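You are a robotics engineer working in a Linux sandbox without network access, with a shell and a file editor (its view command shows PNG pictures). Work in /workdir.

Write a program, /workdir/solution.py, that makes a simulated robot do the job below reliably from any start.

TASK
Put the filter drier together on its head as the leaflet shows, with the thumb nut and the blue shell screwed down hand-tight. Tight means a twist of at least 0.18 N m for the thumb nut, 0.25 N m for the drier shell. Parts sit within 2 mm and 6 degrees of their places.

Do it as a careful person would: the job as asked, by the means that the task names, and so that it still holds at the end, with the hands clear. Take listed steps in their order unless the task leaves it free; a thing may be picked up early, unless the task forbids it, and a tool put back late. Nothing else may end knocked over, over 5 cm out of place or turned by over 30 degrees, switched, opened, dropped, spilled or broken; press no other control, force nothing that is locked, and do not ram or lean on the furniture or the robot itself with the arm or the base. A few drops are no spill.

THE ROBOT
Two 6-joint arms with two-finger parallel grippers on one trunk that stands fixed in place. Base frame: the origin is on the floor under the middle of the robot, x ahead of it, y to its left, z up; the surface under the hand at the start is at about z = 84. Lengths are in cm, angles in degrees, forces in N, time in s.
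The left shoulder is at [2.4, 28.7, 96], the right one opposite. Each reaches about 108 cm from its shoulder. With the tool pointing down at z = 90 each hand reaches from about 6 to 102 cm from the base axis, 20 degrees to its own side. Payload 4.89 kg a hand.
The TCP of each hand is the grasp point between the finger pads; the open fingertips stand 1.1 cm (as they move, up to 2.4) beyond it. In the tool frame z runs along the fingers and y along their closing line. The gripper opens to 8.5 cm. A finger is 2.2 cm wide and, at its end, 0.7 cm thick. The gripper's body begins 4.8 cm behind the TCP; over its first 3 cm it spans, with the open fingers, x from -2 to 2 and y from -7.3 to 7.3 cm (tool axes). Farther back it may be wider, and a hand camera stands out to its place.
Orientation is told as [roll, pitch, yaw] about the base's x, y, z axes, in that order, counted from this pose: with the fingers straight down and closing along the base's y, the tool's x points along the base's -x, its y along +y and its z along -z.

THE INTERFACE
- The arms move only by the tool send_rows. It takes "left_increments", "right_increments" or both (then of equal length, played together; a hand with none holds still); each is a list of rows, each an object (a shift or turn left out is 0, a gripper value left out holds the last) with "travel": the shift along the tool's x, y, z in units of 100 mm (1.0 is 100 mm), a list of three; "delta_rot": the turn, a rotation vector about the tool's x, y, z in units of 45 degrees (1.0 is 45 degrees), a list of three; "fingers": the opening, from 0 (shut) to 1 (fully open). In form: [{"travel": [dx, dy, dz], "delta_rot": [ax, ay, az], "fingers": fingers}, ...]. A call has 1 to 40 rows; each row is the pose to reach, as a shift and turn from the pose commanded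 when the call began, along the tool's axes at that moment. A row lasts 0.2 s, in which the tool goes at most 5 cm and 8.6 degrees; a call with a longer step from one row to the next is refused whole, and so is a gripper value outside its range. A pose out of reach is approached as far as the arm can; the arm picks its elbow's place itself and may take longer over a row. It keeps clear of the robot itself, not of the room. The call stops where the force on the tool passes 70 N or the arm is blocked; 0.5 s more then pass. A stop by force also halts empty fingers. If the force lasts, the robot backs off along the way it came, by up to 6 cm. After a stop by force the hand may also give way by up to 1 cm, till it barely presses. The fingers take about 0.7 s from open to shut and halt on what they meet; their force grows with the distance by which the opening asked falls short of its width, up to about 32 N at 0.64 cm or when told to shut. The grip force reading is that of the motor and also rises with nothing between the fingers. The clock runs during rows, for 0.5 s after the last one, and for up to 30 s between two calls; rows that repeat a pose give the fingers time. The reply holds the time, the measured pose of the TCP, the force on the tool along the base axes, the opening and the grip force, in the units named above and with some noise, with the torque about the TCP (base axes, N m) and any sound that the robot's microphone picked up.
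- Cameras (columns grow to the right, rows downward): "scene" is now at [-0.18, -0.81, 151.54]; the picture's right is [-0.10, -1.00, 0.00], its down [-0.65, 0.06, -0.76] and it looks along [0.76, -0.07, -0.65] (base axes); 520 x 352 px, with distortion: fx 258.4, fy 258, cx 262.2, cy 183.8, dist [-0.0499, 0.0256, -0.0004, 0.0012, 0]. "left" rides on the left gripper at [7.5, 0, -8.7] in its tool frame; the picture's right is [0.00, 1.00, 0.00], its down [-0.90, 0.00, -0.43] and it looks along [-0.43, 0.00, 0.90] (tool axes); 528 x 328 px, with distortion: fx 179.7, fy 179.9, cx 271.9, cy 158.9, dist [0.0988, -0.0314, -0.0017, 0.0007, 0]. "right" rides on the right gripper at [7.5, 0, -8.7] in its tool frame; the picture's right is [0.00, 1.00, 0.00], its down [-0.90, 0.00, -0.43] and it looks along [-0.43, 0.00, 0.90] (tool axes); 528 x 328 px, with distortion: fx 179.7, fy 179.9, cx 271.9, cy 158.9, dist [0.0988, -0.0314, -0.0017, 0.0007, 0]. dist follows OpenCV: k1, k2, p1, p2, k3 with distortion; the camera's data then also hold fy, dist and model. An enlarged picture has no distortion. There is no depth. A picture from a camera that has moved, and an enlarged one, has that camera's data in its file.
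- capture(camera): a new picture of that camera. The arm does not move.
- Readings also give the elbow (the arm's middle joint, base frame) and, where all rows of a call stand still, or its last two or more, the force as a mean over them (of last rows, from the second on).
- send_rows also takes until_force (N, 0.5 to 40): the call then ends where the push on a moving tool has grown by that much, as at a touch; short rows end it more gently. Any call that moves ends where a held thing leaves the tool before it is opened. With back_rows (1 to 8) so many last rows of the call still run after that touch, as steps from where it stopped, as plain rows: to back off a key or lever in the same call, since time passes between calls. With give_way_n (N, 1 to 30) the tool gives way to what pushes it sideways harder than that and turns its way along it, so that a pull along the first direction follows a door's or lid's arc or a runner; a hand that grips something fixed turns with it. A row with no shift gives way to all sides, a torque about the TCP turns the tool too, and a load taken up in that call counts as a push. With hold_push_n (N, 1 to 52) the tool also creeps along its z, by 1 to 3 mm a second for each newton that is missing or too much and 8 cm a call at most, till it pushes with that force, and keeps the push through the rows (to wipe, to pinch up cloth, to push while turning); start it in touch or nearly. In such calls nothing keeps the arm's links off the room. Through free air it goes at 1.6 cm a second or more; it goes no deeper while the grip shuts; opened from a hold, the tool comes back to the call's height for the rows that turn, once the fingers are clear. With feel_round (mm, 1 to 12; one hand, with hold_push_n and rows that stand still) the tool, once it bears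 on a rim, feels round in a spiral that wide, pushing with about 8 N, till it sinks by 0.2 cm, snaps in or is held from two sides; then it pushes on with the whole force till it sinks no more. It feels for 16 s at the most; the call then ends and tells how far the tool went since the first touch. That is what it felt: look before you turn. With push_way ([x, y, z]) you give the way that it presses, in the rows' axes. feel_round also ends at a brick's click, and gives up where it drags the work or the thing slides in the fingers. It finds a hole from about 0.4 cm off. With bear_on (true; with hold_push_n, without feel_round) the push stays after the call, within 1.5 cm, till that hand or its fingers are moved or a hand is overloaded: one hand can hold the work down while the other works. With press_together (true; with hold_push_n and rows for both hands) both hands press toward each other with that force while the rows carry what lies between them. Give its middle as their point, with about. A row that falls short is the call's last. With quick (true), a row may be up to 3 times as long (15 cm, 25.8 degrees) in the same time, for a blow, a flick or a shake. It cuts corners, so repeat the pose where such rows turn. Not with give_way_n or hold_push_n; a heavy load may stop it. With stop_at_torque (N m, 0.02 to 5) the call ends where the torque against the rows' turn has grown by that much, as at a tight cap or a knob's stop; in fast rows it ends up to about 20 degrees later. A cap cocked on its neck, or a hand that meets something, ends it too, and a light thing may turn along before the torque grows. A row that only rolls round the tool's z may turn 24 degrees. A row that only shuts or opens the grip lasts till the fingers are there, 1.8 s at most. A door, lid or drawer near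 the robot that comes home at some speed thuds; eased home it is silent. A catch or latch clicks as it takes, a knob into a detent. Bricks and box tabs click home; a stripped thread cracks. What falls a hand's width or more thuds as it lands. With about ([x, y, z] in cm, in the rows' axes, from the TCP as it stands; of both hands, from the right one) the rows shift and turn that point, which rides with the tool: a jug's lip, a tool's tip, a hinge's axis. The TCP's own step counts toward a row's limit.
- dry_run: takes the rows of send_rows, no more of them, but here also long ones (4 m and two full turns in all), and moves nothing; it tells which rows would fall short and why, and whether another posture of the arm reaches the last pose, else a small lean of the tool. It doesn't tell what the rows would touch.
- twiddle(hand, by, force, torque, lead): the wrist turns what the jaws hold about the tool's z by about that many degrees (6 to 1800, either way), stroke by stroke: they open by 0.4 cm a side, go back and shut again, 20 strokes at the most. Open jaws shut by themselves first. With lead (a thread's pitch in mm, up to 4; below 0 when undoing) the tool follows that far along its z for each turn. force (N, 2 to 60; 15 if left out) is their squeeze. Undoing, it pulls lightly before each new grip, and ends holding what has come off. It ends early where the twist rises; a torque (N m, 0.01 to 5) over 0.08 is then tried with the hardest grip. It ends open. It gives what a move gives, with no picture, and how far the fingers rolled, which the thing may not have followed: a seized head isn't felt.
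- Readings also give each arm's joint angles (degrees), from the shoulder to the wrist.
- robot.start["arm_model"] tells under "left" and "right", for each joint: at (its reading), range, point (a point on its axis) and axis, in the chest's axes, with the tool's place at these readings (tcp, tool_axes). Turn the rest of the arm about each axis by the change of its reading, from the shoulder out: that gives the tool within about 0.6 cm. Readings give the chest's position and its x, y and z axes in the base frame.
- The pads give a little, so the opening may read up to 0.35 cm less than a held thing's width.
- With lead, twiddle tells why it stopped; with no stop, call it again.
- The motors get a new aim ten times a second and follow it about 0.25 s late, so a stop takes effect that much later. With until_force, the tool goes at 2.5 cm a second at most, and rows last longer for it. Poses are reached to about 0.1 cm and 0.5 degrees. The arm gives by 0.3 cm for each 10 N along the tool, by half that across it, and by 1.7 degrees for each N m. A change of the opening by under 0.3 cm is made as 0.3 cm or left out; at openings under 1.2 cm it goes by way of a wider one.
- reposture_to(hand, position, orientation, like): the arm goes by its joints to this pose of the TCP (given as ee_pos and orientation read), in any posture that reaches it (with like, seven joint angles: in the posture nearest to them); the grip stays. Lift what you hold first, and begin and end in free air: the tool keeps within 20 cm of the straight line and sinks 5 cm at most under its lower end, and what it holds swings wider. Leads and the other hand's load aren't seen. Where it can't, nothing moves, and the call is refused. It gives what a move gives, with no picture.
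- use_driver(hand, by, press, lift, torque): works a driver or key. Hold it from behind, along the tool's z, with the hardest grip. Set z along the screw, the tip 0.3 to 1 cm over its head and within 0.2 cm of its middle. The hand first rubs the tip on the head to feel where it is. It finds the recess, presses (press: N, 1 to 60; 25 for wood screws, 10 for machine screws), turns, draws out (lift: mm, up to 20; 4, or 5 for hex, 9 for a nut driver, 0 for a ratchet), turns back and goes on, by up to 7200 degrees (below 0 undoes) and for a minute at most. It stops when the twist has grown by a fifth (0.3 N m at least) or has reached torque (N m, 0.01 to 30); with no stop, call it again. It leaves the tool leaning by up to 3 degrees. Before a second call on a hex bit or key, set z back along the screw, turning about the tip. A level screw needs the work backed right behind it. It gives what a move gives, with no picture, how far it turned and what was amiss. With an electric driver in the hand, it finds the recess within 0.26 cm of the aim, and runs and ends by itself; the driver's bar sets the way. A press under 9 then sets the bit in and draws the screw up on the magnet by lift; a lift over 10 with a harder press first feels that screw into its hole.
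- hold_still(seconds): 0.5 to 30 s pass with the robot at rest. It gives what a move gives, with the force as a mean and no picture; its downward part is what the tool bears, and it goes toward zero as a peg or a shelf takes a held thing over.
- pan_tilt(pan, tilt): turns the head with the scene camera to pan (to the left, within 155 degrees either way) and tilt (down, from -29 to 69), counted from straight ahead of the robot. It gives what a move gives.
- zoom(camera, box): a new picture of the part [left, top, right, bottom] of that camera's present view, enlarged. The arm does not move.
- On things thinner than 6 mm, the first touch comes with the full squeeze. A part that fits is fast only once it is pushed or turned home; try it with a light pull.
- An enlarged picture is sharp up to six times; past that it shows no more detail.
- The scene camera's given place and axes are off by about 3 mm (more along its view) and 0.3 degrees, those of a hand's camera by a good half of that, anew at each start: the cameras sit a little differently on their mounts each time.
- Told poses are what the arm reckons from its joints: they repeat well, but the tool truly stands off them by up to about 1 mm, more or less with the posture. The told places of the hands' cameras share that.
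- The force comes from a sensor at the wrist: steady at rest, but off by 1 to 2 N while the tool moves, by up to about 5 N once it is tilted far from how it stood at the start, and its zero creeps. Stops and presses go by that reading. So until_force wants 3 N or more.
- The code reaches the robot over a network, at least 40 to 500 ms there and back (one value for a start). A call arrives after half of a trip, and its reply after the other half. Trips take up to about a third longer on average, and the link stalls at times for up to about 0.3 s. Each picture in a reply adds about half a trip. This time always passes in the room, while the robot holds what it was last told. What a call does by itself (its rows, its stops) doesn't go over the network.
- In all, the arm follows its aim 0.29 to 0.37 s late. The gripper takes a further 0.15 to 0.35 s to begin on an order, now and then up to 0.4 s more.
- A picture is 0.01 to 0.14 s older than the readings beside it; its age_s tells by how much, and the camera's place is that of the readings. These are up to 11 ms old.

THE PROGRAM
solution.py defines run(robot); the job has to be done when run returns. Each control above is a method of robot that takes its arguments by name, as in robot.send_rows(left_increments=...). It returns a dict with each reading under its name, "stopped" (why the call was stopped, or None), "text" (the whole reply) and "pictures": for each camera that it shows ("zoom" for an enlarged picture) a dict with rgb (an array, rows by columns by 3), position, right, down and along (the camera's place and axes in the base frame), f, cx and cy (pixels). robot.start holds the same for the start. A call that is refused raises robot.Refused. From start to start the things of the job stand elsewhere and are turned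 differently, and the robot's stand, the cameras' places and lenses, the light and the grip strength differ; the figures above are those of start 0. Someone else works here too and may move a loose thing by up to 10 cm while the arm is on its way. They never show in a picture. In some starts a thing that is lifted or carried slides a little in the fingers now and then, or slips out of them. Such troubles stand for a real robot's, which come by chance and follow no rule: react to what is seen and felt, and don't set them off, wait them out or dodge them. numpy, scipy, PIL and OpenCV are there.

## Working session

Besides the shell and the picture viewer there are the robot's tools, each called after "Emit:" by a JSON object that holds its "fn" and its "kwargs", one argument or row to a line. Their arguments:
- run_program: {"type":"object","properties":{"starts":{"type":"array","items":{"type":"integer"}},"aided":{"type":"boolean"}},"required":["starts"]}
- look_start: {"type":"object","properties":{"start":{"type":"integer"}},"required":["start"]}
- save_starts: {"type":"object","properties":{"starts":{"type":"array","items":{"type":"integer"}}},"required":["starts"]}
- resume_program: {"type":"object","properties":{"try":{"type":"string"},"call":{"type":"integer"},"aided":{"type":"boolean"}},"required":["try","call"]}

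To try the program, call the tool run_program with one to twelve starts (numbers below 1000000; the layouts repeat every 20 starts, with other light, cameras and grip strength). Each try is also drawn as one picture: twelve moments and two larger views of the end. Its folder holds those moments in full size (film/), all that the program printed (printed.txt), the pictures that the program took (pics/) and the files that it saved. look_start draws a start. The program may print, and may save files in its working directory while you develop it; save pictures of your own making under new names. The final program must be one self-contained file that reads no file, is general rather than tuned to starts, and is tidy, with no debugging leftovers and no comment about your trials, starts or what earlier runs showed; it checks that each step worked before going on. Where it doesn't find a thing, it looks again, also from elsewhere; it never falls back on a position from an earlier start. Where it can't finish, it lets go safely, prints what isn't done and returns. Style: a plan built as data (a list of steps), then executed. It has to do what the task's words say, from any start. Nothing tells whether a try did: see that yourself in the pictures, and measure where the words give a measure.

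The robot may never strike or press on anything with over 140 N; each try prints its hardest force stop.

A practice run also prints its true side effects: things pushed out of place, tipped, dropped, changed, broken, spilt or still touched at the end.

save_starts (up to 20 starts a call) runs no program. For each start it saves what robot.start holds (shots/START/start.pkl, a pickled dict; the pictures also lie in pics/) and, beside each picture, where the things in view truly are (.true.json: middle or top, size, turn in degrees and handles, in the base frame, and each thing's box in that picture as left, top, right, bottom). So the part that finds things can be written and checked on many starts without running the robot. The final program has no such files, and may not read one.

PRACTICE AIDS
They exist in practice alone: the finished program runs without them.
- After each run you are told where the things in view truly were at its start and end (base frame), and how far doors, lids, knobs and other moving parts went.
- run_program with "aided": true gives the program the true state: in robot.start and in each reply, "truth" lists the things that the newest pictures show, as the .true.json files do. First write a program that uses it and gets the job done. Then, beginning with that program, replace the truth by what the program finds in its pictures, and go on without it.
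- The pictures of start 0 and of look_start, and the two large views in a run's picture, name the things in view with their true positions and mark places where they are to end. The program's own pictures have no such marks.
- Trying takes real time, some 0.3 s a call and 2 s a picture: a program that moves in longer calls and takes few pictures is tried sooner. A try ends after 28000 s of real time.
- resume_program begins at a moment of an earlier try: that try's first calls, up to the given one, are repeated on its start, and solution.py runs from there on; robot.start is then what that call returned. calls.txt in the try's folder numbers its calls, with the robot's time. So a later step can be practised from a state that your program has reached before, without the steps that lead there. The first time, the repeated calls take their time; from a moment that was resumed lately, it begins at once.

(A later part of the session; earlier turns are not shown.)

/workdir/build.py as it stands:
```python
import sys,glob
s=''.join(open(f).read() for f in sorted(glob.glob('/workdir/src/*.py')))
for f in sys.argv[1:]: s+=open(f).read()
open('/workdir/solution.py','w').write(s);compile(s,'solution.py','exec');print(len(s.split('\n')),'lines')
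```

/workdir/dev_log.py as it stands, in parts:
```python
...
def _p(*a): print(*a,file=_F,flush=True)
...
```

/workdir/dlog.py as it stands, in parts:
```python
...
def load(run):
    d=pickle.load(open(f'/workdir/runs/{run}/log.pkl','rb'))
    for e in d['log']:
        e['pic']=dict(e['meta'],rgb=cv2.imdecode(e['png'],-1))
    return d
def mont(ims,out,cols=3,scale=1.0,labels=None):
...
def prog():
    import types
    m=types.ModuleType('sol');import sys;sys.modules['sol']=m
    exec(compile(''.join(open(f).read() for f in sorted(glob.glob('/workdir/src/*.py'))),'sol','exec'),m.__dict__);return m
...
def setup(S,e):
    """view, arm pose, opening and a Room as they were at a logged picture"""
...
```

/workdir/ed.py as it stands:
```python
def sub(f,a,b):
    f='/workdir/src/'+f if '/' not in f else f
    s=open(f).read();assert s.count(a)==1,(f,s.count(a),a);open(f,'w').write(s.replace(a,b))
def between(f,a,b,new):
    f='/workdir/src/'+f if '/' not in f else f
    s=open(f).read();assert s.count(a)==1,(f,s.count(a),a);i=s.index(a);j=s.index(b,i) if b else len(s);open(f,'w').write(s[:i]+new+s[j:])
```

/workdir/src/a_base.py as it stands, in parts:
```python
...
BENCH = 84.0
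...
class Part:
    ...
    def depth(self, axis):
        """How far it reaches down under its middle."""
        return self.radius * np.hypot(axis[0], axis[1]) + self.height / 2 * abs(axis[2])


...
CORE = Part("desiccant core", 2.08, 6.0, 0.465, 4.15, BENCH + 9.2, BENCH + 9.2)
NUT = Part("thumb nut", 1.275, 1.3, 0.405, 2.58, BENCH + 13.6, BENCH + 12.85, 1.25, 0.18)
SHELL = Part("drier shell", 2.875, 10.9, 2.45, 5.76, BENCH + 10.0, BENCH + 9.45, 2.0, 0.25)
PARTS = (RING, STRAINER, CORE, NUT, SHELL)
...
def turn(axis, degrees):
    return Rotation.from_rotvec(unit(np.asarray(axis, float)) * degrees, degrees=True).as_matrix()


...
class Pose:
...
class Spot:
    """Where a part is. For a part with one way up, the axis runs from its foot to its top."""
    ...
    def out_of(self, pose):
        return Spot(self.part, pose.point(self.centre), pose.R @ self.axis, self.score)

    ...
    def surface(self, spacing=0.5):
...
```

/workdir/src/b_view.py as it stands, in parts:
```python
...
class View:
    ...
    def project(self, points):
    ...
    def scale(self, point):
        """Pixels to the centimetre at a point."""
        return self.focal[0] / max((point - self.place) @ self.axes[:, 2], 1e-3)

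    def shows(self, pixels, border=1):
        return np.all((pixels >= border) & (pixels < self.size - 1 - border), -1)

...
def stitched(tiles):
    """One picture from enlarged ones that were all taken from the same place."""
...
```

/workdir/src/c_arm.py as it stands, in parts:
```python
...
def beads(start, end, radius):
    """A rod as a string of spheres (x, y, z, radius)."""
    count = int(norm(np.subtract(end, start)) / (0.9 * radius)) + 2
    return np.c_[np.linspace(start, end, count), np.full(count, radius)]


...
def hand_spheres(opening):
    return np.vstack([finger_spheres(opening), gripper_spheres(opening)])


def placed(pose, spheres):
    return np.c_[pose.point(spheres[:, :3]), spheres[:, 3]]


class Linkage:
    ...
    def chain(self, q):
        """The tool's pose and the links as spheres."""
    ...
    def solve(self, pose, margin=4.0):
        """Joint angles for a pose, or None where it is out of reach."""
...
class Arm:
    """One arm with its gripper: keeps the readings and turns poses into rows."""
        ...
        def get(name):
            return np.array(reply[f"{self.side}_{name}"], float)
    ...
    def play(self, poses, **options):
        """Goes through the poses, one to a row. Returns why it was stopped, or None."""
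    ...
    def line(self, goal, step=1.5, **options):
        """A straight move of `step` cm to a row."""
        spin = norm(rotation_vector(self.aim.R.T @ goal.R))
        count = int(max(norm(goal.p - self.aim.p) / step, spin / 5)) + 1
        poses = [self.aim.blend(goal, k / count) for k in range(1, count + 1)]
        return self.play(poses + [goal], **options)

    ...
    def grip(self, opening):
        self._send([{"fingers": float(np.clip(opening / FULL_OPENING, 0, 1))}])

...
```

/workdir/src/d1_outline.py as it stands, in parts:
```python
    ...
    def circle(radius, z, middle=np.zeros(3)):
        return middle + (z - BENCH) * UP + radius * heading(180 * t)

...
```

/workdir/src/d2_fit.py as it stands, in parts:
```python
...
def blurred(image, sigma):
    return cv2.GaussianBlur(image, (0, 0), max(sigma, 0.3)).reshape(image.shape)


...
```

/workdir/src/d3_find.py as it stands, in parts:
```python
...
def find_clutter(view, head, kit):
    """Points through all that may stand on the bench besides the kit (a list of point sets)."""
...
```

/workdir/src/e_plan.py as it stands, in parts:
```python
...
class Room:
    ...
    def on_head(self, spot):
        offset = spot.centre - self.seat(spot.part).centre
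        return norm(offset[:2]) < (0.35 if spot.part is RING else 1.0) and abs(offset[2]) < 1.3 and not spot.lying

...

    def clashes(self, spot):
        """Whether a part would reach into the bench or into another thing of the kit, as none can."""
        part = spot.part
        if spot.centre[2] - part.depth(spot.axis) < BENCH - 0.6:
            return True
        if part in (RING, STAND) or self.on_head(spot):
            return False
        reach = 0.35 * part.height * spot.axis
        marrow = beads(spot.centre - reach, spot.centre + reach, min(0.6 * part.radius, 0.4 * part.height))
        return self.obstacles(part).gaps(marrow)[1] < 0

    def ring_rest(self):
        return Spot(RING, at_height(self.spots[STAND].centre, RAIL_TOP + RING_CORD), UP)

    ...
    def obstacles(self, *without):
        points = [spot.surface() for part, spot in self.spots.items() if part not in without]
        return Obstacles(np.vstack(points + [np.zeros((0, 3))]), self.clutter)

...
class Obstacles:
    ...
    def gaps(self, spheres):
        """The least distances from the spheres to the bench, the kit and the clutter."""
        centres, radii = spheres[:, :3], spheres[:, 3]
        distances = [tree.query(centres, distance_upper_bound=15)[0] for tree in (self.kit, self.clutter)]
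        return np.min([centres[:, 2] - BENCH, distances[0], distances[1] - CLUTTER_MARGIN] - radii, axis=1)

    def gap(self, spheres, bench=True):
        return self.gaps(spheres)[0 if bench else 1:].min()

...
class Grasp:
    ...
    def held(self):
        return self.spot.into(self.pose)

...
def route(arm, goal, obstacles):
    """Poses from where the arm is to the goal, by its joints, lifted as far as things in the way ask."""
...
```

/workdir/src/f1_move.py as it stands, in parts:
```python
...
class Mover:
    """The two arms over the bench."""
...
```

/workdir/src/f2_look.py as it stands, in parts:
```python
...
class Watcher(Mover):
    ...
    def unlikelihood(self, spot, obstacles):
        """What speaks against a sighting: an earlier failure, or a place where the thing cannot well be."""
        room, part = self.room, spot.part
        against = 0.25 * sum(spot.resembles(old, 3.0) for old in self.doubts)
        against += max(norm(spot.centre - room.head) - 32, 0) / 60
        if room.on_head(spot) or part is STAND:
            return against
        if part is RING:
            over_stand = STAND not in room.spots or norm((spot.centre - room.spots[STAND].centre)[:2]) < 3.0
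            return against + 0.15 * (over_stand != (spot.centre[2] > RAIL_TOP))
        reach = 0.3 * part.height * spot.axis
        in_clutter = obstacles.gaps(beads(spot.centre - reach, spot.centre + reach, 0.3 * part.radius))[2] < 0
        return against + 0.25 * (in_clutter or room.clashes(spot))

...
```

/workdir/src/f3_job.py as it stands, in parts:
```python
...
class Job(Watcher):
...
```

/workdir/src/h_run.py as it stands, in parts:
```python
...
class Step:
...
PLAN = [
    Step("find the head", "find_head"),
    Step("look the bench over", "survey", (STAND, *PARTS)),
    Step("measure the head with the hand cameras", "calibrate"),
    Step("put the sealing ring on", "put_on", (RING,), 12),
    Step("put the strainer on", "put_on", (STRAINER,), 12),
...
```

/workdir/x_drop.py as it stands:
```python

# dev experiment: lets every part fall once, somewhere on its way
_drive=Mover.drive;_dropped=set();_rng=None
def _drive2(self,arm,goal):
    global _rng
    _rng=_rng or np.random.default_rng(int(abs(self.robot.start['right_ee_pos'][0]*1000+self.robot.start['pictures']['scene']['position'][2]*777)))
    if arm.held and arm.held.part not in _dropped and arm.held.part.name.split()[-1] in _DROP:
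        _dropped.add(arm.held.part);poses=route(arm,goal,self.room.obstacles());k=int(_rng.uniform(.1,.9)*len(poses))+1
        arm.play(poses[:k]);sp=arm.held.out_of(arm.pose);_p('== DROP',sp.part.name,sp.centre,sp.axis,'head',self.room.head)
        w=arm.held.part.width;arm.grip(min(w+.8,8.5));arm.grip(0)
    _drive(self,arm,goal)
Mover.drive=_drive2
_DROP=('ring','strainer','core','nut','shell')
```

```bash
cd /workdir && python3 - <<'E'
from ed import *
between('e_plan.py','    def clashes','    def ring_rest','''    def clashes(self, spot):
        """Whether a part would reach into the bench, or a large one into the head or the stand."""
        part = spot.part
        if spot.centre[2] - part.depth(spot.axis) < BENCH - 0.6:
            return True
        if part not in (CORE, SHELL) or self.on_head(spot):
            return False
        reach = (part.height / 2 - part.radius) * spot.axis
        return self.obstacles(*PARTS).gaps(beads(spot.centre - reach, spot.centre + reach, 0.6 * part.radius))[1] < 0

''')
sub('f2_look.py','''        in_clutter = obstacles.gaps(beads(spot.centre - reach, spot.centre + reach, 0.3 * part.radius))[2] < 0
        return against + 0.25 * (in_clutter or room.clashes(spot))''','''        taken = obstacles.gap(beads(spot.centre - reach, spot.centre + reach, 0.3 * part.radius), bench=False) < 0
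        return against + 0.25 * (taken or room.clashes(spot))''')
E
cat > t_b.py <<'E'
from dlog import *
S=prog()
d=load('024_start21');e=[e for e in d['log'] if e['n']>150][0]
_,_,room,_=setup(S,e);print(room.spots[S.STAND].centre)
for c in ([51.15,9.02,86.08],[50.11,9.75,86.08],[51.63,9.72,86.09],[50.33,12.71,86.08],[51.38,10.22,87.42],[51,7.3,86.1],[51,7.6,86.4]):
    print(c,room.clashes(S.Spot(S.CORE,np.array(c),np.array([1.,0,0]))))
E
python3 t_b.py; sed -i "s/^_DROP=.*/_DROP=('nut',)/" x_drop.py; python3 build.py dev_log.py x_drop.py
```

```text
[50.91 10.87 84.  ]
[51.15, 9.02, 86.08] True
[50.11, 9.75, 86.08] True
[51.63, 9.72, 86.09] True
[50.33, 12.71, 86.08] True
[51.38, 10.22, 87.42] False
[51, 7.3, 86.1] False
[51, 7.6, 86.4] False
1846 lines
```

```bash
cd /workdir && cat > x_nut.py <<'E'

# dev experiment: only the nut; dropped until it has landed on its side or upside down
_drive=Mover.drive;_state=dict(n=0,odd=False)
_pick=Job.pick_up
def _pick2(self,spot):
    if _TRUTH['thumb nut']['tilt']>20: _state['odd']=True
    _p('== pick: true tilt',_TRUTH['thumb nut']['tilt'],'believed',spot.axis)
    return _pick(self,spot)
Job.pick_up=_pick2
def _drive2(self,arm,goal):
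    if arm.held and not _state['odd'] and _state['n']<4:
        _state['n']+=1;poses=route(arm,goal,self.room.obstacles());k=int(.35*len(poses))+1
        arm.play(poses[:k]);arm.line(Pose(arm.aim.p,arm.aim.R@turn([0,1,0],-35 if _state['n']%2 else 25)));sp=arm.held.out_of(arm.pose);_p('== DROP',sp.centre,sp.axis,'head',self.room.head)
        arm.grip(3.4);arm.grip(0)
    _drive(self,arm,goal)
Mover.drive=_drive2
PLAN[3:]=[Step("nut","put_on",(NUT,),12),Step("clear","park_both")]
E
python3 build.py dev_log.py x_nut.py
```

```text
1850 lines
```

Emit:
{"fn": "run_program", "kwargs": {
  "starts": [2,6,9,14],
  "aided": true
}}

```text
start 2: the program ran to its end; ended at 1039 s after 394 calls; force stops 0; side effects: none; picture: runs/025_start2/film.png
truly, at the start (base frame, cm): sealing ring middle [51.2, 15.5, 85.7], turned -91.0 degrees; strainer middle [53.3, -17.6, 84.6], turned -47.0 degrees; desiccant core middle [47.5, -1.5, 87.0], turned 90.0 degrees; thumb nut middle [61.7, 15.9, 84.7], turned -177.0 degrees; drier shell middle [41.3, 10.0, 86.9], turned -53.0 degrees; left carton flap middle [76.3, -37.5, 108.1], turned to 100.0 degrees (shut 0.0, open 190.0); vice jaw middle [41.0, 41.0, 91.0], slid to 0.0 (shut 0.0, open 8.0); vice screw bar middle [33.5, 41.0, 88.6], turned to 0.0 degrees (shut 0.0, open 200.0); back carton flap middle [93.1, -32.3, 108.1], turned to 104.0 degrees (shut 0.0, open 190.0)
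truly, at the end (base frame, cm): sealing ring middle [50.9, 15.6, 85.7], turned -78.0 degrees; strainer middle [53.3, -17.6, 84.6], turned -47.0 degrees; desiccant core middle [47.5, -1.5, 87.0], turned 90.0 degrees; thumb nut middle [66.4, -14.4, 85.3], turned -89.0 degrees; drier shell middle [41.3, 10.0, 86.9], turned -53.0 degrees; vice jaw middle [41.0, 41.0, 91.0], slid to 0.0 (shut 0.0, open 8.0); vice screw bar middle [33.5, 41.0, 88.6], turned to 0.0 degrees (shut 0.0, open 200.0); left carton flap middle [76.3, -37.5, 108.1], turned to 100.0 degrees (shut 0.0, open 190.0)
truly, parts that move: left carton flap turns from 0 (shut) to 190 (open) degrees: 100 at the start, 100 to 100 on the way, 100 at the end; vice jaw slides from 0 (shut) to 80 (open) mm: 0 at the start, 0 to 0 on the way, 0 at the end; vice screw bar turns from 0 (shut) to 200 (open) degrees: 0 at the start, 0 to 0 on the way, 0 at the end; back carton flap turns from 0 (shut) to 190 (open) degrees: 104 at the start, 104 to 104 on the way, 104 at the end; front carton flap turns from 0 (shut) to 190 (open) degrees: 98 at the start, 98 to 98 on the way, 98 at the end; manual cover turns from 0 (shut) to 180 (open) degrees: -0 at the start, -0 to -0 on the way, -0 at the end; right carton flap turns from 0 (shut) to 190 (open) degrees: 96 at the start, 96 to 96 on the way, 96 at the end
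nut: the thumb nut slipped out of the fingers
nut: the thumb nut slipped out of the fingers
nut: the thumb nut was put down, to be taken anew
nut: the thumb nut is not where it was seen
nut: the thumb nut is not where it was seen
nut: the thumb nut is not where it was seen
nut: the thumb nut is not where it was seen
nut: the thumb nut is not where it was seen
nut: the thumb nut is not where it was seen
nut: the thumb nut is not where it was seen
nut: the thumb nut is not where it was seen
nut: the thumb nut is not where it was seen
Not done: nut; clear

start 6: the program ran to its end; ended at 1111 s after 435 calls; force stops 0; side effects: fd nut on the floor; picture: runs/025_start6/film.png
truly, at the start (base frame, cm): sealing ring middle [61.0, 6.0, 85.7], turned -90.0 degrees; strainer middle [51.7, -2.5, 84.6], turned -78.0 degrees; desiccant core middle [60.1, -16.8, 87.0], turned -170.0 degrees; thumb nut middle [77.1, -16.9, 84.7], turned 13.0 degrees; drier shell middle [72.5, -29.2, 86.9], turned -56.0 degrees; left carton flap middle [86.3, -47.5, 108.1], turned to 100.0 degrees (shut 0.0, open 190.0); vice jaw middle [51.0, 31.0, 91.0], slid to 0.0 (shut 0.0, open 8.0); vice screw bar middle [43.5, 31.0, 88.6], turned to 0.0 degrees (shut 0.0, open 200.0); back carton flap middle [103.1, -42.3, 108.1], turned to 104.0 degrees (shut 0.0, open 190.0)
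truly, at the end (base frame, cm): sealing ring middle [61.3, 6.0, 85.7], turned -90.0 degrees; strainer middle [51.7, -2.5, 84.6], turned -78.0 degrees; desiccant core middle [60.1, -16.8, 87.0], turned -170.0 degrees; drier shell middle [72.5, -29.2, 86.9], turned -56.0 degrees; vice screw bar middle [43.5, 31.0, 88.6], turned to 0.0 degrees (shut 0.0, open 200.0); vice jaw middle [51.0, 31.0, 91.0], slid to 0.0 (shut 0.0, open 8.0)
truly, parts that move: left carton flap turns from 0 (shut) to 190 (open) degrees: 100 at the start, 100 to 100 on the way, 100 at the end; vice jaw slides from 0 (shut) to 80 (open) mm: 0 at the start, 0 to 0 on the way, 0 at the end; vice screw bar turns from 0 (shut) to 200 (open) degrees: 0 at the start, 0 to 0 on the way, 0 at the end; back carton flap turns from 0 (shut) to 190 (open) degrees: 104 at the start, 104 to 104 on the way, 104 at the end; front carton flap turns from 0 (shut) to 190 (open) degrees: 98 at the start, 98 to 98 on the way, 98 at the end
nut: the thumb nut slipped out of the fingers
nut: the thumb nut is not where it was seen
nut: the thumb nut is not where it was seen
nut: no hand can take the thumb nut where it lies
nut: no hand can take the thumb nut where it lies
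nut: no hand can take the thumb nut where it lies
nut: the thumb nut is not where it was seen
nut: the thumb nut is not where it was seen
nut: the thumb nut is not where it was seen
nut: the thumb nut is not where it was seen
nut: the thumb nut is not where it was seen
nut: the fingers did not get a hold on the thumb nut
Not done: nut; clear

start 9: the program ran to its end; ended at 1108 s after 426 calls; force stops 0; side effects: none; picture: runs/025_start9/film.png
truly, at the start (base frame, cm): sealing ring middle [51.3, 10.5, 85.7], turned -87.0 degrees; strainer middle [53.6, 20.3, 84.6], turned -124.0 degrees; desiccant core middle [67.2, 0.5, 87.0], turned 133.0 degrees; thumb nut middle [59.6, 7.1, 84.7], turned 113.0 degrees; drier shell middle [53.3, -13.5, 86.9], turned -42.0 degrees; vice jaw middle [41.0, 36.0, 91.0], slid to 0.0 (shut 0.0, open 8.0); vice screw bar middle [33.5, 36.0, 88.6], turned to 0.0 degrees (shut 0.0, open 200.0); left carton flap middle [76.3, -42.5, 108.1], turned to 100.0 degrees (shut 0.0, open 190.0)
truly, at the end (base frame, cm): sealing ring middle [49.9, 6.6, 84.6], turned 158.0 degrees; strainer middle [53.6, 20.3, 84.6], turned -124.0 degrees; desiccant core middle [67.2, 0.5, 87.0], turned 133.0 degrees; thumb nut middle [51.1, 6.5, 84.9], turned 43.0 degrees; drier shell middle [53.3, -13.5, 86.9], turned -42.0 degrees; vice jaw middle [41.0, 36.0, 91.0], slid to 0.0 (shut 0.0, open 8.0); vice screw bar middle [33.5, 36.0, 88.6], turned to 0.0 degrees (shut 0.0, open 200.0); left carton flap middle [76.8, -42.6, 108.1], turned to 94.7 degrees (shut 0.0, open 190.0)
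truly, parts that move: vice jaw slides from 0 (shut) to 80 (open) mm: 0 at the start, 0 to 0 on the way, 0 at the end; vice screw bar turns from 0 (shut) to 200 (open) degrees: 0 at the start, 0 to 0 on the way, 0 at the end; left carton flap turns from 0 (shut) to 190 (open) degrees: 100 at the start, 94.7 to 100 on the way, 94.7 at the end; back carton flap turns from 0 (shut) to 190 (open) degrees: 104 at the start, 101 to 104 on the way, 101 at the end; front carton flap turns from 0 (shut) to 190 (open) degrees: 98 at the start, 98 to 98 on the way, 98 at the end
nut: the thumb nut slipped out of the fingers
nut: the thumb nut slipped out of the fingers
nut: the thumb nut was put down, to be taken anew
nut: the thumb nut was put down, to be taken anew
nut: the fingers did not get a hold on the thumb nut
nut: the fingers did not get a hold on the thumb nut
nut: the thumb nut is not where it was seen
nut: the thumb nut is not where it was seen
nut: the thumb nut is not where it was seen
nut: the thumb nut is not where it was seen
nut: the thumb nut is not where it was seen
nut: no hand can take the thumb nut where it lies
Not done: nut; clear

start 14: the program ran to its end; ended at 1147 s after 434 calls; force stops 0; side effects: none; picture: runs/025_start14/film.png
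truly, at the start (base frame, cm): sealing ring middle [65.8, 16.5, 85.7], turned -89.0 degrees; strainer middle [78.2, 16.5, 84.6], turned -170.0 degrees; desiccant core middle [58.0, 13.7, 87.0], turned -90.0 degrees; thumb nut middle [85.0, 12.3, 84.7], turned 72.0 degrees; drier shell middle [61.3, 0.3, 86.9], turned -127.0 degrees; vice jaw middle [56.0, 41.0, 91.0], slid to 0.0 (shut 0.0, open 8.0); vice screw bar middle [48.5, 41.0, 88.6], turned to 0.0 degrees (shut 0.0, open 200.0)
truly, at the end (base frame, cm): sealing ring middle [65.8, 16.5, 85.7], turned -89.0 degrees; strainer middle [78.2, 16.5, 84.6], turned -170.0 degrees; desiccant core middle [58.0, 13.7, 87.0], turned -90.0 degrees; thumb nut middle [74.4, 9.3, 85.1], turned 60.0 degrees; drier shell middle [61.3, 0.3, 86.9], turned -127.0 degrees; vice screw bar middle [48.5, 41.0, 88.6], turned to 0.0 degrees (shut 0.0, open 200.0); vice jaw middle [56.0, 41.0, 91.0], slid to 0.0 (shut 0.0, open 8.0)
truly, parts that move: vice jaw slides from 0 (shut) to 80 (open) mm: 0 at the start, 0 to 0 on the way, 0 at the end; vice screw bar turns from 0 (shut) to 200 (open) degrees: 0 at the start, 0 to 0 on the way, 0 at the end; left carton flap turns from 0 (shut) to 190 (open) degrees: 100 at the start, 100 to 100 on the way, 100 at the end; back carton flap turns from 0 (shut) to 190 (open) degrees: 104 at the start, 104 to 104 on the way, 104 at the end
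nut: the thumb nut is not where it was seen
nut: the thumb nut slipped out of the fingers
nut: the thumb nut slipped out of the fingers
nut: the thumb nut slipped out of the fingers
nut: the thumb nut is not where it was seen
nut: the thumb nut is not where it was seen
nut: no hand can take the thumb nut where it lies
nut: no hand can take the thumb nut where it lies
nut: the thumb nut is not where it was seen
nut: no hand can take the thumb nut where it lies
nut: the thumb nut is not where it was seen
nut: the thumb nut is not where it was seen
Not done: nut; clear
```

```bash
cd /workdir && for s in 2 9 14; do echo "== $s"; grep -v "pick_out\|: done" runs/025_start$s/detail.txt | sed -n '4,42p' | grep -v "plan_grasp.*cost\|look_in_hand" | cut -c1-150 | head -27; done
```

```text
== 2
41-49 t=92 find nut: [61.73 15.8  84.65] tilt 0 az 0 sc 0.83 | err [ 0.03 -0.1  -0.05] tilt 0 yaw -177.0
   foot_signs az -180: -0.36
49-51 t=104 tell_ends nut: [61.73 15.8  84.65] tilt 0 az 0 sc 0.83 | err [ 0.03 -0.1  -0.05] tilt 0 yaw -177.0
== pick: true tilt 0 believed [0. 0. 1.]
53-54 t=112 look_at l nut: [61.76 15.97 84.65] tilt 0 az 0 sc 0.78 | err [ 0.06  0.07 -0.05] tilt 0 yaw -177.0
      [62 t=127] send_rows: stopped in row 5 (left hand): the held thing left the tool; the commanded p
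== DROP [61.83 10.4  96.38] [-0.54  0.2   0.82] head [60.05  1.97 84.  ]
41-66 t=136 put_on nut !! the thumb nut slipped out of the fingers
67-75 t=145 find nut: [60.6  15.03 84.65] tilt 0 az 0 sc 0.84 | err [ 0.   -0.17 -0.05] tilt 0 yaw 177.0
75-81 t=174 measure_freely nut: [60.61 15.18 84.65] tilt 0 az 0 sc 0.78 | err [ 0.01 -0.02 -0.05] tilt 0 yaw 177.0
   foot_signs az -180: -0.36
81-83 t=178 tell_ends nut: [60.61 15.18 84.65] tilt 0 az 0 sc 0.78 | err [ 0.01 -0.02 -0.05] tilt 0 yaw 177.0
== pick: true tilt 0 believed [0. 0. 1.]
85-86 t=188 look_at l nut: [60.62 15.21 84.65] tilt 0 az 0 sc 0.77 | err [ 0.02  0.01 -0.05] tilt 0 yaw 177.0
== DROP [59.19 10.17 96.51] [ 0.39 -0.15  0.91] head [60.05  1.97 84.  ]
67-98 t=211 put_on nut !! the thumb nut slipped out of the fingers
99-111 t=242 find nut: [49.26  7.84 84.65] tilt 0 az 0 sc 0.94 | err [ 0.06 -0.06  0.05] tilt 180 yaw 34.0
111-116 t=257 measure_freely nut: [49.28  7.92 84.64] tilt 0 az 0 sc 0.72 | err [0.08 0.02 0.04] tilt 180 yaw 34.0
   foot_signs az -180: 1.36
116-118 t=261 tell_ends nut: [49.28  7.92 84.64] tilt 180 az -180 sc 0.72 | err [0.08 0.02 0.04] tilt 180 yaw 34.0
== pick: true tilt 180 believed [-0. -0. -1.]
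121-122 t=275 look_at l nut: [49.29  7.94 84.64] tilt 180 az 0 sc 0.78 | err [0.09 0.04 0.04] tilt 180 yaw 34.0
      [132 t=301] send_rows: stopped in row 21 (left hand): the force on the tool changed by as much as 
99-134 t=305 put_on nut !! the thumb nut was put down, to be taken anew
135-163 t=379 find nut: [51.07 19.   85.27] tilt 90 az 90 sc 0.70 | err [-15.33  33.4   -0.03] tilt 90 yaw -89.0
163-168 t=395 measure_freely nut !! the thumb nut is not where it was seen
169-183 t=433 find nut: [65.95 37.73 85.27] tilt 90 az 120 sc 0.75 | err [-0.45 52.13 -0.03] tilt 90 yaw -89.0
== 9
41-49 t=91 find nut: [59.63  7.05 84.65] tilt 0 az 0 sc 0.82 | err [ 0.03 -0.05 -0.05] tilt 0 yaw 113.0
   foot_signs az -180: -0.36
49-51 t=104 tell_ends nut: [59.63  7.05 84.65] tilt 0 az 0 sc 0.82 | err [ 0.03 -0.05 -0.05] tilt 0 yaw 113.0
== pick: true tilt 0 believed [0. 0. 1.]
53-54 t=114 look_at l nut: [59.58  7.14 84.65] tilt 0 az 0 sc 0.77 | err [-0.02  0.04 -0.05] tilt 0 yaw 113.0
== DROP [58.71  4.48 97.77] [-0.35  0.45  0.82] head [60.04 -3.   84.  ]
      [64 t=132] send_rows:  heard: thud
41-66 t=136 put_on nut !! the thumb nut slipped out of the fingers
67-75 t=145 find nut: [58.18  7.45 84.65] tilt 0 az 0 sc 0.82 | err [ 0.08 -0.05 -0.05] tilt 0 yaw 39.0
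75-81 t=175 measure_freely nut: [58.11  7.53 84.66] tilt 0 az 0 sc 0.81 | err [ 0.01  0.03 -0.04] tilt 0 yaw 39.0
   foot_signs az -180: -0.36
81-83 t=179 tell_ends nut: [58.11  7.53 84.66] tilt 0 az 0 sc 0.81 | err [ 0.01  0.03 -0.04] tilt 0 yaw 39.0
== pick: true tilt 0 believed [0. 0. 1.]
85-86 t=190 look_at l nut: [58.15  7.55 84.66] tilt 0 az 0 sc 0.76 | err [ 0.05  0.05 -0.04] tilt 0 yaw 39.0
== DROP [56.24  6.01 97.54] [ 0.36 -0.21  0.91] head [60.04 -3.   84.  ]
      [96 t=208] send_rows:  heard: thud
67-98 t=213 put_on nut !! the thumb nut slipped out of the fingers
99-110 t=242 find nut: [51.38  6.22 84.65] tilt 0 az 0 sc 0.91 | err [-0.02 -0.18 -0.25] tilt 166 yaw 40.0
110-115 t=257 measure_freely nut: [51.51  6.28 84.65] tilt 0 az 0 sc 0.67 | err [ 0.11 -0.12 -0.25] tilt 166 yaw 40.0
   foot_signs az -180: 1.15
115-117 t=260 tell_ends nut: [51.51  6.28 84.65] tilt 180 az -180 sc 0.67 | err [ 0.11 -0.12 -0.25] tilt 166 yaw 40.0
== pick: true tilt 166 believed [-0. -0. -1.]
121-122 t=280 look_at l nut: [51.4   6.46 84.65] tilt 180 az 0 sc 0.69 | err [-0.    0.06 -0.25] tilt 166 yaw 40.0
      [128 t=289] send_rows: stopped in row 4 (left hand): the force on the tool changed by as much as w
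      [132 t=298] send_rows: stopped in row 19 (left hand): the force on the tool changed by as much as 
99-134 t=302 put_on nut !! the thumb nut was put down, to be taken anew
135-146 t=330 find nut: [51.45  6.26 84.65] tilt 0 az 0 sc 0.91 | err [ 0.05 -0.24 -0.25] tilt 166 yaw 40.0
== 14
40-48 t=89 find nut: [85.11 12.22 84.65] tilt 0 az 0 sc 0.82 | err [ 0.11 -0.08 -0.05] tilt 0 yaw 72.0
   foot_signs az -180: -0.36
48-50 t=102 tell_ends nut: [85.11 12.22 84.65] tilt 0 az 0 sc 0.82 | err [ 0.11 -0.08 -0.05] tilt 0 yaw 72.0
== pick: true tilt 0 believed [0. 0. 1.]
52-53 t=107 look_at l nut !! the thumb nut is not where it was seen
54-62 t=116 find nut: [83.95 21.76 84.65] tilt 0 az 0 sc 0.82 | err [ 0.15 -0.14 -0.05] tilt 0 yaw 73.0
62-67 t=144 measure_freely nut: [83.9  21.89 84.64] tilt 0 az 0 sc 0.78 | err [ 0.1  -0.01 -0.06] tilt 0 yaw 73.0
   foot_signs az -180: -0.35
67-69 t=147 tell_ends nut: [83.9  21.89 84.64] tilt 0 az 0 sc 0.78 | err [ 0.1  -0.01 -0.06] tilt 0 yaw 73.0
== pick: true tilt 0 believed [0. 0. 1.]
71-72 t=156 look_at l nut: [83.87 21.89 84.64] tilt 0 az 0 sc 0.76 | err [ 0.07 -0.01 -0.06] tilt 0 yaw 73.0
== DROP [81.2  14.02 97.25] [-0.57  0.06  0.82] head [75.09  2.   84.  ]
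      [82 t=175] send_rows:  heard: thud
54-84 t=180 put_on nut !! the thumb nut slipped out of the fingers
85-93 t=189 find nut: [82.45 13.77 84.65] tilt 0 az 0 sc 0.83 | err [ 0.05 -0.03 -0.05] tilt 0 yaw 99.0
93-99 t=217 measure_freely nut: [82.43 13.85 84.64] tilt 0 az 0 sc 0.78 | err [ 0.03  0.05 -0.06] tilt 0 yaw 99.0
   foot_signs az -180: -0.36
99-101 t=221 tell_ends nut: [82.43 13.85 84.64] tilt 0 az 0 sc 0.78 | err [ 0.03  0.05 -0.06] tilt 0 yaw 99.0
== pick: true tilt 0 believed [0. 0. 1.]
103-104 t=230 look_at l nut: [82.43 13.88 84.64] tilt 0 az 0 sc 0.78 | err [ 0.03  0.08 -0.06] tilt 0 yaw 99.0
== DROP [78.45 10.22 96.48] [ 0.28 -0.13  0.95] head [75.09  2.   84.  ]
      [116 t=250] send_rows:  heard: thud
85-118 t=255 put_on nut !! the thumb nut slipped out of the fingers
119-127 t=264 find nut: [73.95 11.87 84.65] tilt 0 az 0 sc 0.83 | err [ 0.15 -0.03 -0.05] tilt 0 yaw 86.0
127-133 t=292 measure_freely nut: [73.85 11.93 84.65] tilt 0 az 0 sc 0.82 | err [ 0.05  0.03 -0.05] tilt 0 yaw 86.0
   foot_signs az -180: -0.36
133-135 t=296 tell_ends nut: [73.85 11.93 84.65] tilt 0 az 0 sc 0.82 | err [ 0.05  0.03 -0.05] tilt 0 yaw 86.0
```

```bash
cd /workdir && grep "nut" runs/025_start2/detail.txt | grep -v ": done" | sed -n '/put down, to/,$p' | cut -c1-130 | head -14; echo; grep -v "pick_out\|: done" runs/025_start14/detail.txt | sed -n '/== DROP \[7[0-7]/,$p' | cut -c1-150 | head -12; echo;  grep -v "pick_out\|: done" runs/025_start9/detail.txt | sed -n '/^99-134/,$p' | cut -c1-150 | head -24
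cat > t_b.py <<'E'
from dlog import *
S=prog()
ims=[];lab=[]
for run,n0,n1 in (('025_start2',134,160),('025_start14',150,175),('025_start9',110,124)):
  d=load(run);k=0
  for e in d['log']:
    if n0<=e['n']<=n1 and e['kind']=='zoom' and 'thumb nut' in e['fresh']:
        v=setup(S,e)[0];c=np.array(e['truth']['thumb nut']['centre']);p=v.project(c)
        if v.shows(p,10) and k<4:
            k+=1;r=v.scale(c)*4;M=np.array([[100/r,0,100-p[0]*100/r],[0,100/r,100-p[1]*100/r]])
            ims.append(cv2.warpAffine(v.rgb,M,(200,200),flags=cv2.INTER_CUBIC));lab.append(f"{run[9:]} {e['n']} {e['cam']} t{e['truth']['thumb nut']['tilt']}")
mont(ims,'nuts.png',6,1,lab)
E
python3 t_b.py
```

```text
99-134 t=305 put_on nut !! the thumb nut was put down, to be taken anew
143-143 t=313 pick_out nut: [ 65.79 -14.29  84.65] tilt 0 az 0 sc 0.61 | err [-0.61  0.11 -0.65] tilt 90 yaw -89.0
147-147 t=336 pick_out nut: [55.27  0.24 85.27] tilt 90 az 0 sc 0.53 | err [-11.13  14.64  -0.03] tilt 90 yaw -89.0
150-150 t=343 pick_out nut: [51.07 19.   85.27] tilt 90 az 90 sc 0.70 | err [-15.33  33.4   -0.03] tilt 90 yaw -89.0
154-154 t=355 pick_out nut: [66.82 -3.15 85.27] tilt 90 az 129 sc 0.64 | err [ 0.42 11.25 -0.03] tilt 90 yaw -89.0
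157-157 t=364 pick_out nut: [56.71  7.36 85.27] tilt 90 az -90 sc 0.41 | err [-9.69 21.76 -0.03] tilt 90 yaw -89.0
160-160 t=371 pick_out nut: [83.25 -5.92 85.27] tilt 90 az -80 sc 0.45 | err [16.85  8.48 -0.03] tilt 90 yaw -89.0
163-163 t=379 pick_out nut: [47.67 15.6  85.27] tilt 90 az -0 sc 0.47 | err [-18.73  30.    -0.03] tilt 90 yaw -89.0
135-163 t=379 find nut: [51.07 19.   85.27] tilt 90 az 90 sc 0.70 | err [-15.33  33.4   -0.03] tilt 90 yaw -89.0
163-168 t=395 measure_freely nut !! the thumb nut is not where it was seen
177-177 t=405 pick_out nut: [ 65.8  -14.28  84.65] tilt 0 az 0 sc 0.61 | err [-0.6   0.12 -0.65] tilt 90 yaw -89.0
180-180 t=426 pick_out nut: [55.56  3.81 85.27] tilt 90 az 0 sc 0.52 | err [-10.84  18.21  -0.03] tilt 90 yaw -89.0
183-183 t=433 pick_out nut: [65.95 37.73 85.27] tilt 90 az 120 sc 0.75 | err [-0.45 52.13 -0.03] tilt 90 yaw -89.0
169-183 t=433 find nut: [65.95 37.73 85.27] tilt 90 az 120 sc 0.75 | err [-0.45 52.13 -0.03] tilt 90 yaw -89.0

== DROP [73.1   9.47 98.53] [-0.45  0.35  0.82] head [75.09  2.   84.  ]
      [148 t=322] send_rows:  heard: thud
119-150 t=327 put_on nut !! the thumb nut slipped out of the fingers
151-178 t=402 find nut: [ 73.06 -14.12  85.28] tilt 90 az -112 sc 0.74 | err [ -1.34 -23.42   0.18] tilt 45 yaw 60.0
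178-183 t=417 measure_freely nut !! the thumb nut is not where it was seen
184-211 t=496 find nut: [74.62 18.17 85.28] tilt 90 az 111 sc 0.74 | err [0.22 8.87 0.18] tilt 45 yaw 60.0
211-215 t=507 measure_freely nut !! the thumb nut is not where it was seen
216-242 t=587 find nut: [65.3  13.51 85.28] tilt 90 az -100 sc 0.69 | err [-9.1   4.21  0.18] tilt 45 yaw 60.0
242-247 t=603 measure_freely nut: [66.26 14.69 85.28] tilt 90 az -87 sc 0.61 | err [-8.14  5.39  0.18] tilt 45 yaw 60.0
   foot_signs az 93: -0.32
247-249 t=609 tell_ends nut: [66.26 14.69 85.28] tilt 90 az -87 sc 0.61 | err [-8.14  5.39  0.18] tilt 45 yaw 60.0
== pick: true tilt 45 believed [ 0.05 -1.    0.  ]

99-134 t=302 put_on nut !! the thumb nut was put down, to be taken anew
135-146 t=330 find nut: [51.45  6.26 84.65] tilt 0 az 0 sc 0.91 | err [ 0.05 -0.24 -0.25] tilt 166 yaw 40.0
146-151 t=346 measure_freely nut: [51.53  6.3  84.65] tilt 0 az 0 sc 0.65 | err [ 0.13 -0.2  -0.25] tilt 166 yaw 40.0
   foot_signs az -180: 1.13
151-153 t=350 tell_ends nut: [51.53  6.3  84.65] tilt 180 az -180 sc 0.65 | err [ 0.13 -0.2  -0.25] tilt 166 yaw 40.0
== pick: true tilt 166 believed [-0. -0. -1.]
153-153 t=350 plan_grasp nut: left tilt 45 cost 1.5
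157-158 t=369 look_at l nut: [51.44  6.5  84.65] tilt 180 az 0 sc 0.68 | err [ 0.04  0.   -0.25] tilt 166 yaw 40.0
      [164 t=378] send_rows: stopped in row 3 (left hand): the force on the tool changed by as much as w
166-167 t=382 look_in_hand l: [51.45  6.58 88.75] tilt 165 az 90 sc 0.58 | err [ 0.05  0.08 -0.05] tilt 166 yaw 39.0 open 2.55
      [168 t=387] send_rows: stopped in row 19 (left hand): the force on the tool changed by as much as 
135-170 t=391 put_on nut !! the thumb nut was put down, to be taken anew
171-182 t=420 find nut: [51.41  6.35 84.65] tilt 0 az 0 sc 0.92 | err [ 0.01 -0.25 -0.35] tilt 166 yaw 39.0
182-187 t=436 measure_freely nut: [51.5   6.39 84.65] tilt 0 az 0 sc 0.65 | err [ 0.1  -0.21 -0.35] tilt 166 yaw 39.0
   foot_signs az -180: 1.06
187-189 t=440 tell_ends nut: [51.5   6.39 84.65] tilt 180 az -180 sc 0.65 | err [ 0.1  -0.21 -0.35] tilt 166 yaw 39.0
== pick: true tilt 166 believed [-0. -0. -1.]
189-189 t=440 plan_grasp nut: left tilt 45 cost 1.5
193-194 t=460 look_at l nut: [51.4   6.58 84.65] tilt 180 az 0 sc 0.68 | err [ 0.   -0.02 -0.35] tilt 166 yaw 39.0
189-202 t=478 pick_up nut !! the fingers did not get a hold on the thumb nut
203-214 t=506 find nut: [51.26  6.31 84.65] tilt 0 az 0 sc 0.90 | err [-0.04 -0.19 -0.25] tilt 166 yaw 41.0
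214-219 t=524 measure_freely nut: [51.38  6.36 84.65] tilt 0 az 0 sc 0.71 | err [ 0.08 -0.14 -0.25] tilt 166 yaw 41.0
   foot_signs az -180: 1.14
219-221 t=528 tell_ends nut: [51.38  6.36 84.65] tilt 180 az -180 sc 0.71 | err [ 0.08 -0.14 -0.25] tilt 166 yaw 41.0
```

View /workdir/v/nuts.png

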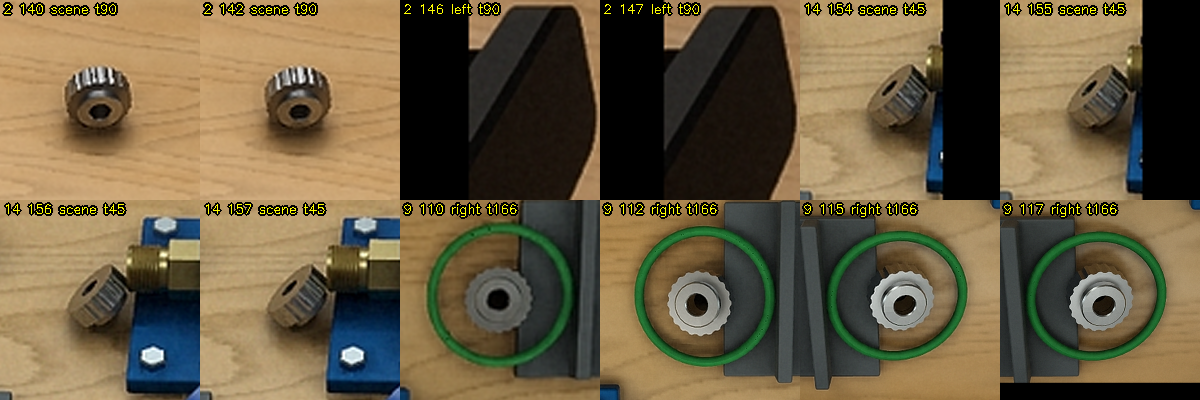

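```bash
cd /workdir && cat > t_b.py <<'E'
from dlog import *
S=prog()
d=load('025_start9');L=d['log'];last=None;pn=0
for e in L:
    t=e['truth'].get('left carton flap')
    if 'left carton flap' in e['fresh']:
        if t['centre']!=last: last=t['centre'];print(pn,e['n'],e['tag'],t['centre'],t['now'])
        pn=e['n']
def panos(d):
    out=[];cur=[]
    for e in d['log']:
        if e['cam']=='scene' and e['kind']=='zoom' and 'survey' in e['tag']: cur.append(e)
        elif cur: out.append((cur[0],S.stitched([setup(S,x)[0] for x in cur])));cur=[]
    return out
ims=[]
for run,k in (('025_start2',4),('025_start14',5),('024_start21',4),('023_start4',2)):
    P=panos(load(run));b=P[3 if run[:3]=='024' else 1][1];a=P[k][1];print(run,[p[0]['n'] for p in P][:8],a.rgb.shape,b.rgb.shape,a.middle,b.middle,a.focal,b.focal)
    if a.rgb.shape==b.rgb.shape:
        D=np.log(S.blurred(a.rgb,2)+12)-np.log(S.blurred(b.rgb,2)+12);D-=np.median(D,(0,1));D=abs(D).max(-1);print(np.percentile(D,[50,90,99,99.9]))
        ims+=[a.rgb,np.clip(D*800,0,255)]
mont(ims,'diff.png',2,.45)
E
python3 t_b.py; grep -v "pick_out\|: done" runs/025_start9/detail.txt | tail -12 | cut -c1-150
```

```text
0 4 look_for_head [76.3, -42.5, 108.1] 100.0
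363 367 put_on nut/pick_up nut/look_at r nut [76.7, -42.6, 108.1] 94.7
367 370 put_on nut/find nut/survey nut [76.8, -42.6, 108.1] 94.7
025_start2 [13, 44, 70, 102, 138, 172, 191, 214] (501, 1180, 3) (501, 1180, 3) [594.83 222.45] [594.83 222.45] [1073.2 1073.2] [1073.2 1073.2]
[0.   0.01 0.08 0.83]
025_start14 [13, 43, 57, 88, 122, 154, 188, 219] (450, 1175, 3) (450, 1175, 3) [588.31 178.97] [588.31 178.97] [1197.5 1197.5] [1197.5 1197.5]
[0.01 0.02 0.07 0.77]
024_start21 [13, 44, 84, 115, 134, 168, 198, 229] (510, 1170, 3) (510, 1170, 3) [581.92 216.06] [581.92 216.06] [1065.5 1065.5] [1065.5 1065.5]
[0.01 0.03 0.32 1.04]
023_start4 [13, 43, 65, 92, 118, 144, 170, 196] (550, 1172, 3) (550, 1172, 3) [577.94 210.32] [577.94 210.32] [1118.2 1118.2] [1118.2 1118.2]
[0.   0.01 0.09 0.54]
== pick: true tilt 166 believed [ 0.87 -0.5   0.  ]
363-363 t=912 plan_grasp nut: right tilt 45 cost 0.6
366-367 t=923 look_at r nut !! the thumb nut is not where it was seen
368-386 t=974 find nut: [66.54 -8.29 85.28] tilt 90 az -51 sc 0.73 | err [ 15.44 -14.79   0.38] tilt 166 yaw 43.0
386-390 t=990 measure_freely nut !! the thumb nut is not where it was seen
391-417 t=1072 find nut: [ 57.5  -18.23  85.28] tilt 90 az -50 sc 0.56 | err [  6.4  -24.73   0.38] tilt 166 yaw 43.0
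417-421 t=1086 measure_freely nut: [ 57.32 -15.84  85.28] tilt 90 az -34 sc 0.68 | err [  6.22 -22.34   0.38] tilt 166 yaw 43.0
   foot_signs az 146: -0.32
421-424 t=1099 tell_ends nut: [ 57.32 -15.84  85.28] tilt 90 az -34 sc 0.68 | err [  6.22 -22.34   0.38] tilt 166 yaw 43.0
== pick: true tilt 166 believed [ 0.83 -0.56  0.  ]
424-424 t=1099 plan_grasp nut !! no hand can take the thumb nut where it lies
calls 426 cpu 420
```

View /workdir/v/diff.png

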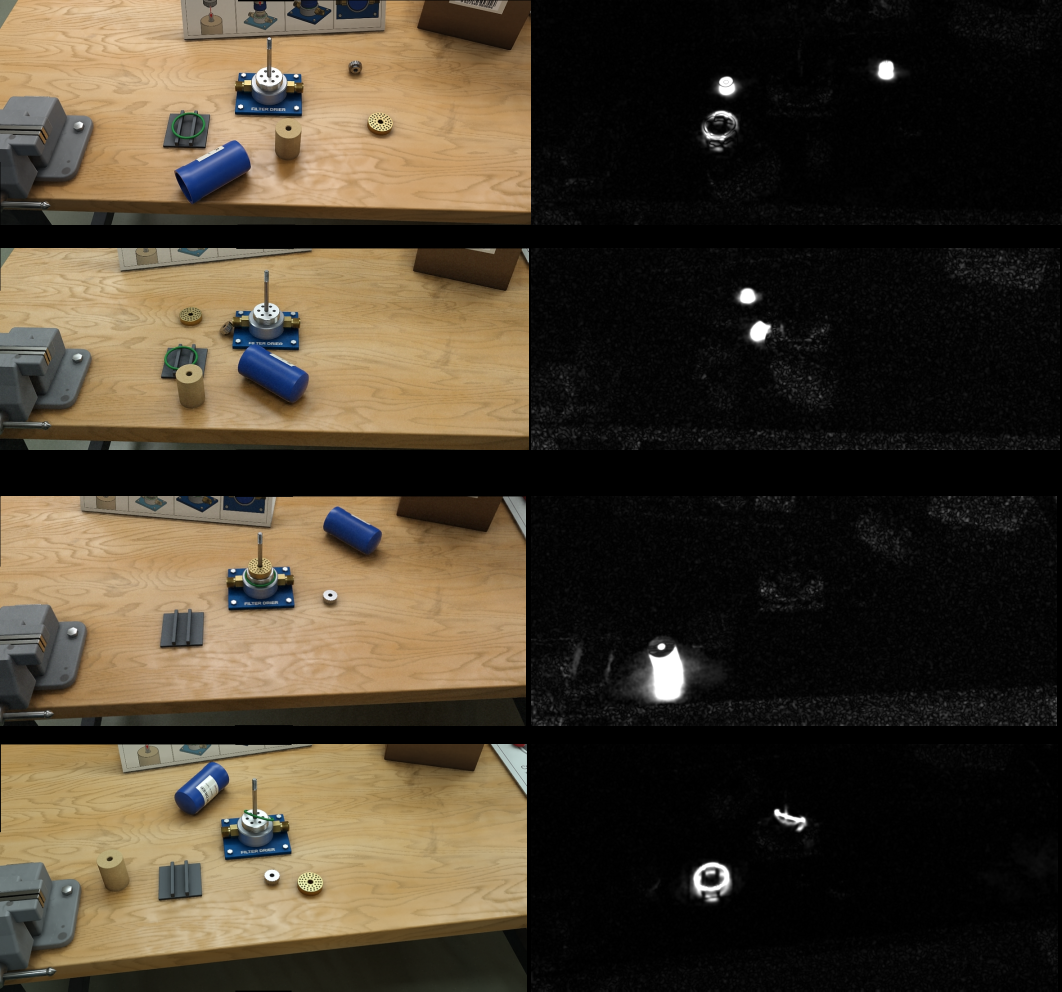

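```bash
cd /workdir && cat > t_b.py <<'E'
from dlog import *
import pickle
S=prog()
class R: pass
ims=[]
for run,n,st in (('025_start9',367,9),('024_start21',379,1)):
  d=load(run);L=d['log'];e=[x for x in L if x['n']==n][0]
  rob=R();rob.start=pickle.load(open(f'shots/{st}/start.pkl','rb'));arm=S.Arm(rob,'right')
  _,pose,room,_=setup(S,e)
  cap=[x for x in L if x['cam']=='scene' and x['kind']=='capture' and 'survey' in x['tag']][1]
  v,_,r0,_=setup(S,cap);cl=S.find_clutter(v,r0.head,[s.surface() for s in r0.spots.values()])
  q=arm.linkage.solve(pose);links=arm.linkage.chain(q)[1];ob=S.Obstacles(np.zeros((0,3)),cl)
  print(run,pose.p,pose.R[:,2],'q',q,'links gap',ob.gaps(links),'hand',ob.gaps(S.placed(pose,S.hand_spheres(4.5))))
  t={k:x for k,x in e['truth'].items() if 'flap' in k}
  for k,x in t.items(): print('  ',k,x['centre'],x['pivot'],x['handles'],x['axis'])
  print('  links',links[[0,5,9,11,13,16,18,-1]].round(0).tolist())
  im=v.rgb.astype(np.uint8).copy()
  for p in v.project(cl): cv2.circle(im,tuple(int(a) for a in p),0,(255,0,255),-1)
  for s in links: cv2.circle(im,tuple(int(a) for a in v.project(s[:3])),int(s[3]*v.scale(s[:3])),(0,255,0),1)
  top=np.zeros((352,352,3),np.uint8)
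  for p in cl[np.argsort(cl[:,2])]: cv2.circle(top,(int(176-p[1]*2.5),int(352-(p[0]-10)*2.5)),2,(int((p[2]-84)*8),60,255-int((p[2]-84)*8)),-1)
  for s in links: cv2.circle(top,(int(176-s[1]*2.5),int(352-(s[0]-10)*2.5)),int(s[3]*2.5),(0,255,0),1)
  for x in t.values():
      h=np.array(x['handles'][0]);a=np.array(x['axis'])*9
      cv2.line(top,*[(int(176-p[1]*2.5),int(352-(p[0]-10)*2.5)) for p in (h-a,h+a)],(255,255,0),1)
  ims+=[im,top]
mont(ims,'clut.png',2,1.2)
E
python3 t_b.py
```

```text
025_start9 [ 62.68 -19.    91.12] [-0.61  0.35 -0.71] q [ 0.93 40.13 70.29 69.88 69.02 22.92] links gap [17.37   inf -1.27] hand [4.95  inf 1.79]
   left carton flap [76.7, -42.6, 108.1] [77.1, -42.8, 103.7] [[76.4, -42.5, 112.5]] [-0.34, -0.94, 0.0]
   back carton flap [93.1, -37.3, 108.1] [92.7, -38.5, 103.9] [[93.5, -36.3, 112.4]] [-0.94, 0.34, 0.0]
   front carton flap [86.1, -56.8, 108.3] [86.4, -56.0, 103.9] [[85.9, -57.4, 112.6]] [0.94, -0.34, 0.0]
  links [[33.0, -42.0, 128.0, 5.0], [52.0, -41.0, 122.0, 5.0], [66.0, -41.0, 116.0, 5.0], [70.0, -42.0, 115.0, 5.0], [70.0, -35.0, 115.0, 5.0], [68.0, -28.0, 116.0, 5.0], [74.0, -27.0, 111.0, 5.0], [76.0, -26.0, 106.0, 5.0]]
024_start21 [84.78 -5.88 92.58] [ 0.05  0.34 -0.94] q [ 10.41  51.16  51.44 109.49  70.96 111.68] links gap [23.68   inf -1.03] hand [ 6.23   inf -1.96]
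   left carton flap [77.1, -42.0, 108.1] [77.7, -42.3, 103.7] [[76.5, -41.8, 112.4]] [-0.37, -0.93, 0.0]
   back carton flap [93.8, -37.2, 108.1] [93.3, -38.4, 103.9] [[94.2, -36.2, 112.4]] [-0.93, 0.37, 0.0]
   front carton flap [86.1, -56.8, 108.3] [86.4, -56.0, 103.9] [[85.9, -57.4, 112.6]] [0.94, -0.34, 0.0]
  links [[39.0, -36.0, 123.0, 5.0], [57.0, -33.0, 118.0, 5.0], [72.0, -30.0, 115.0, 5.0], [76.0, -31.0, 114.0, 5.0], [75.0, -23.0, 114.0, 5.0], [71.0, -16.0, 114.0, 5.0], [79.0, -15.0, 115.0, 5.0], [84.0, -13.0, 112.0, 5.0]]
```

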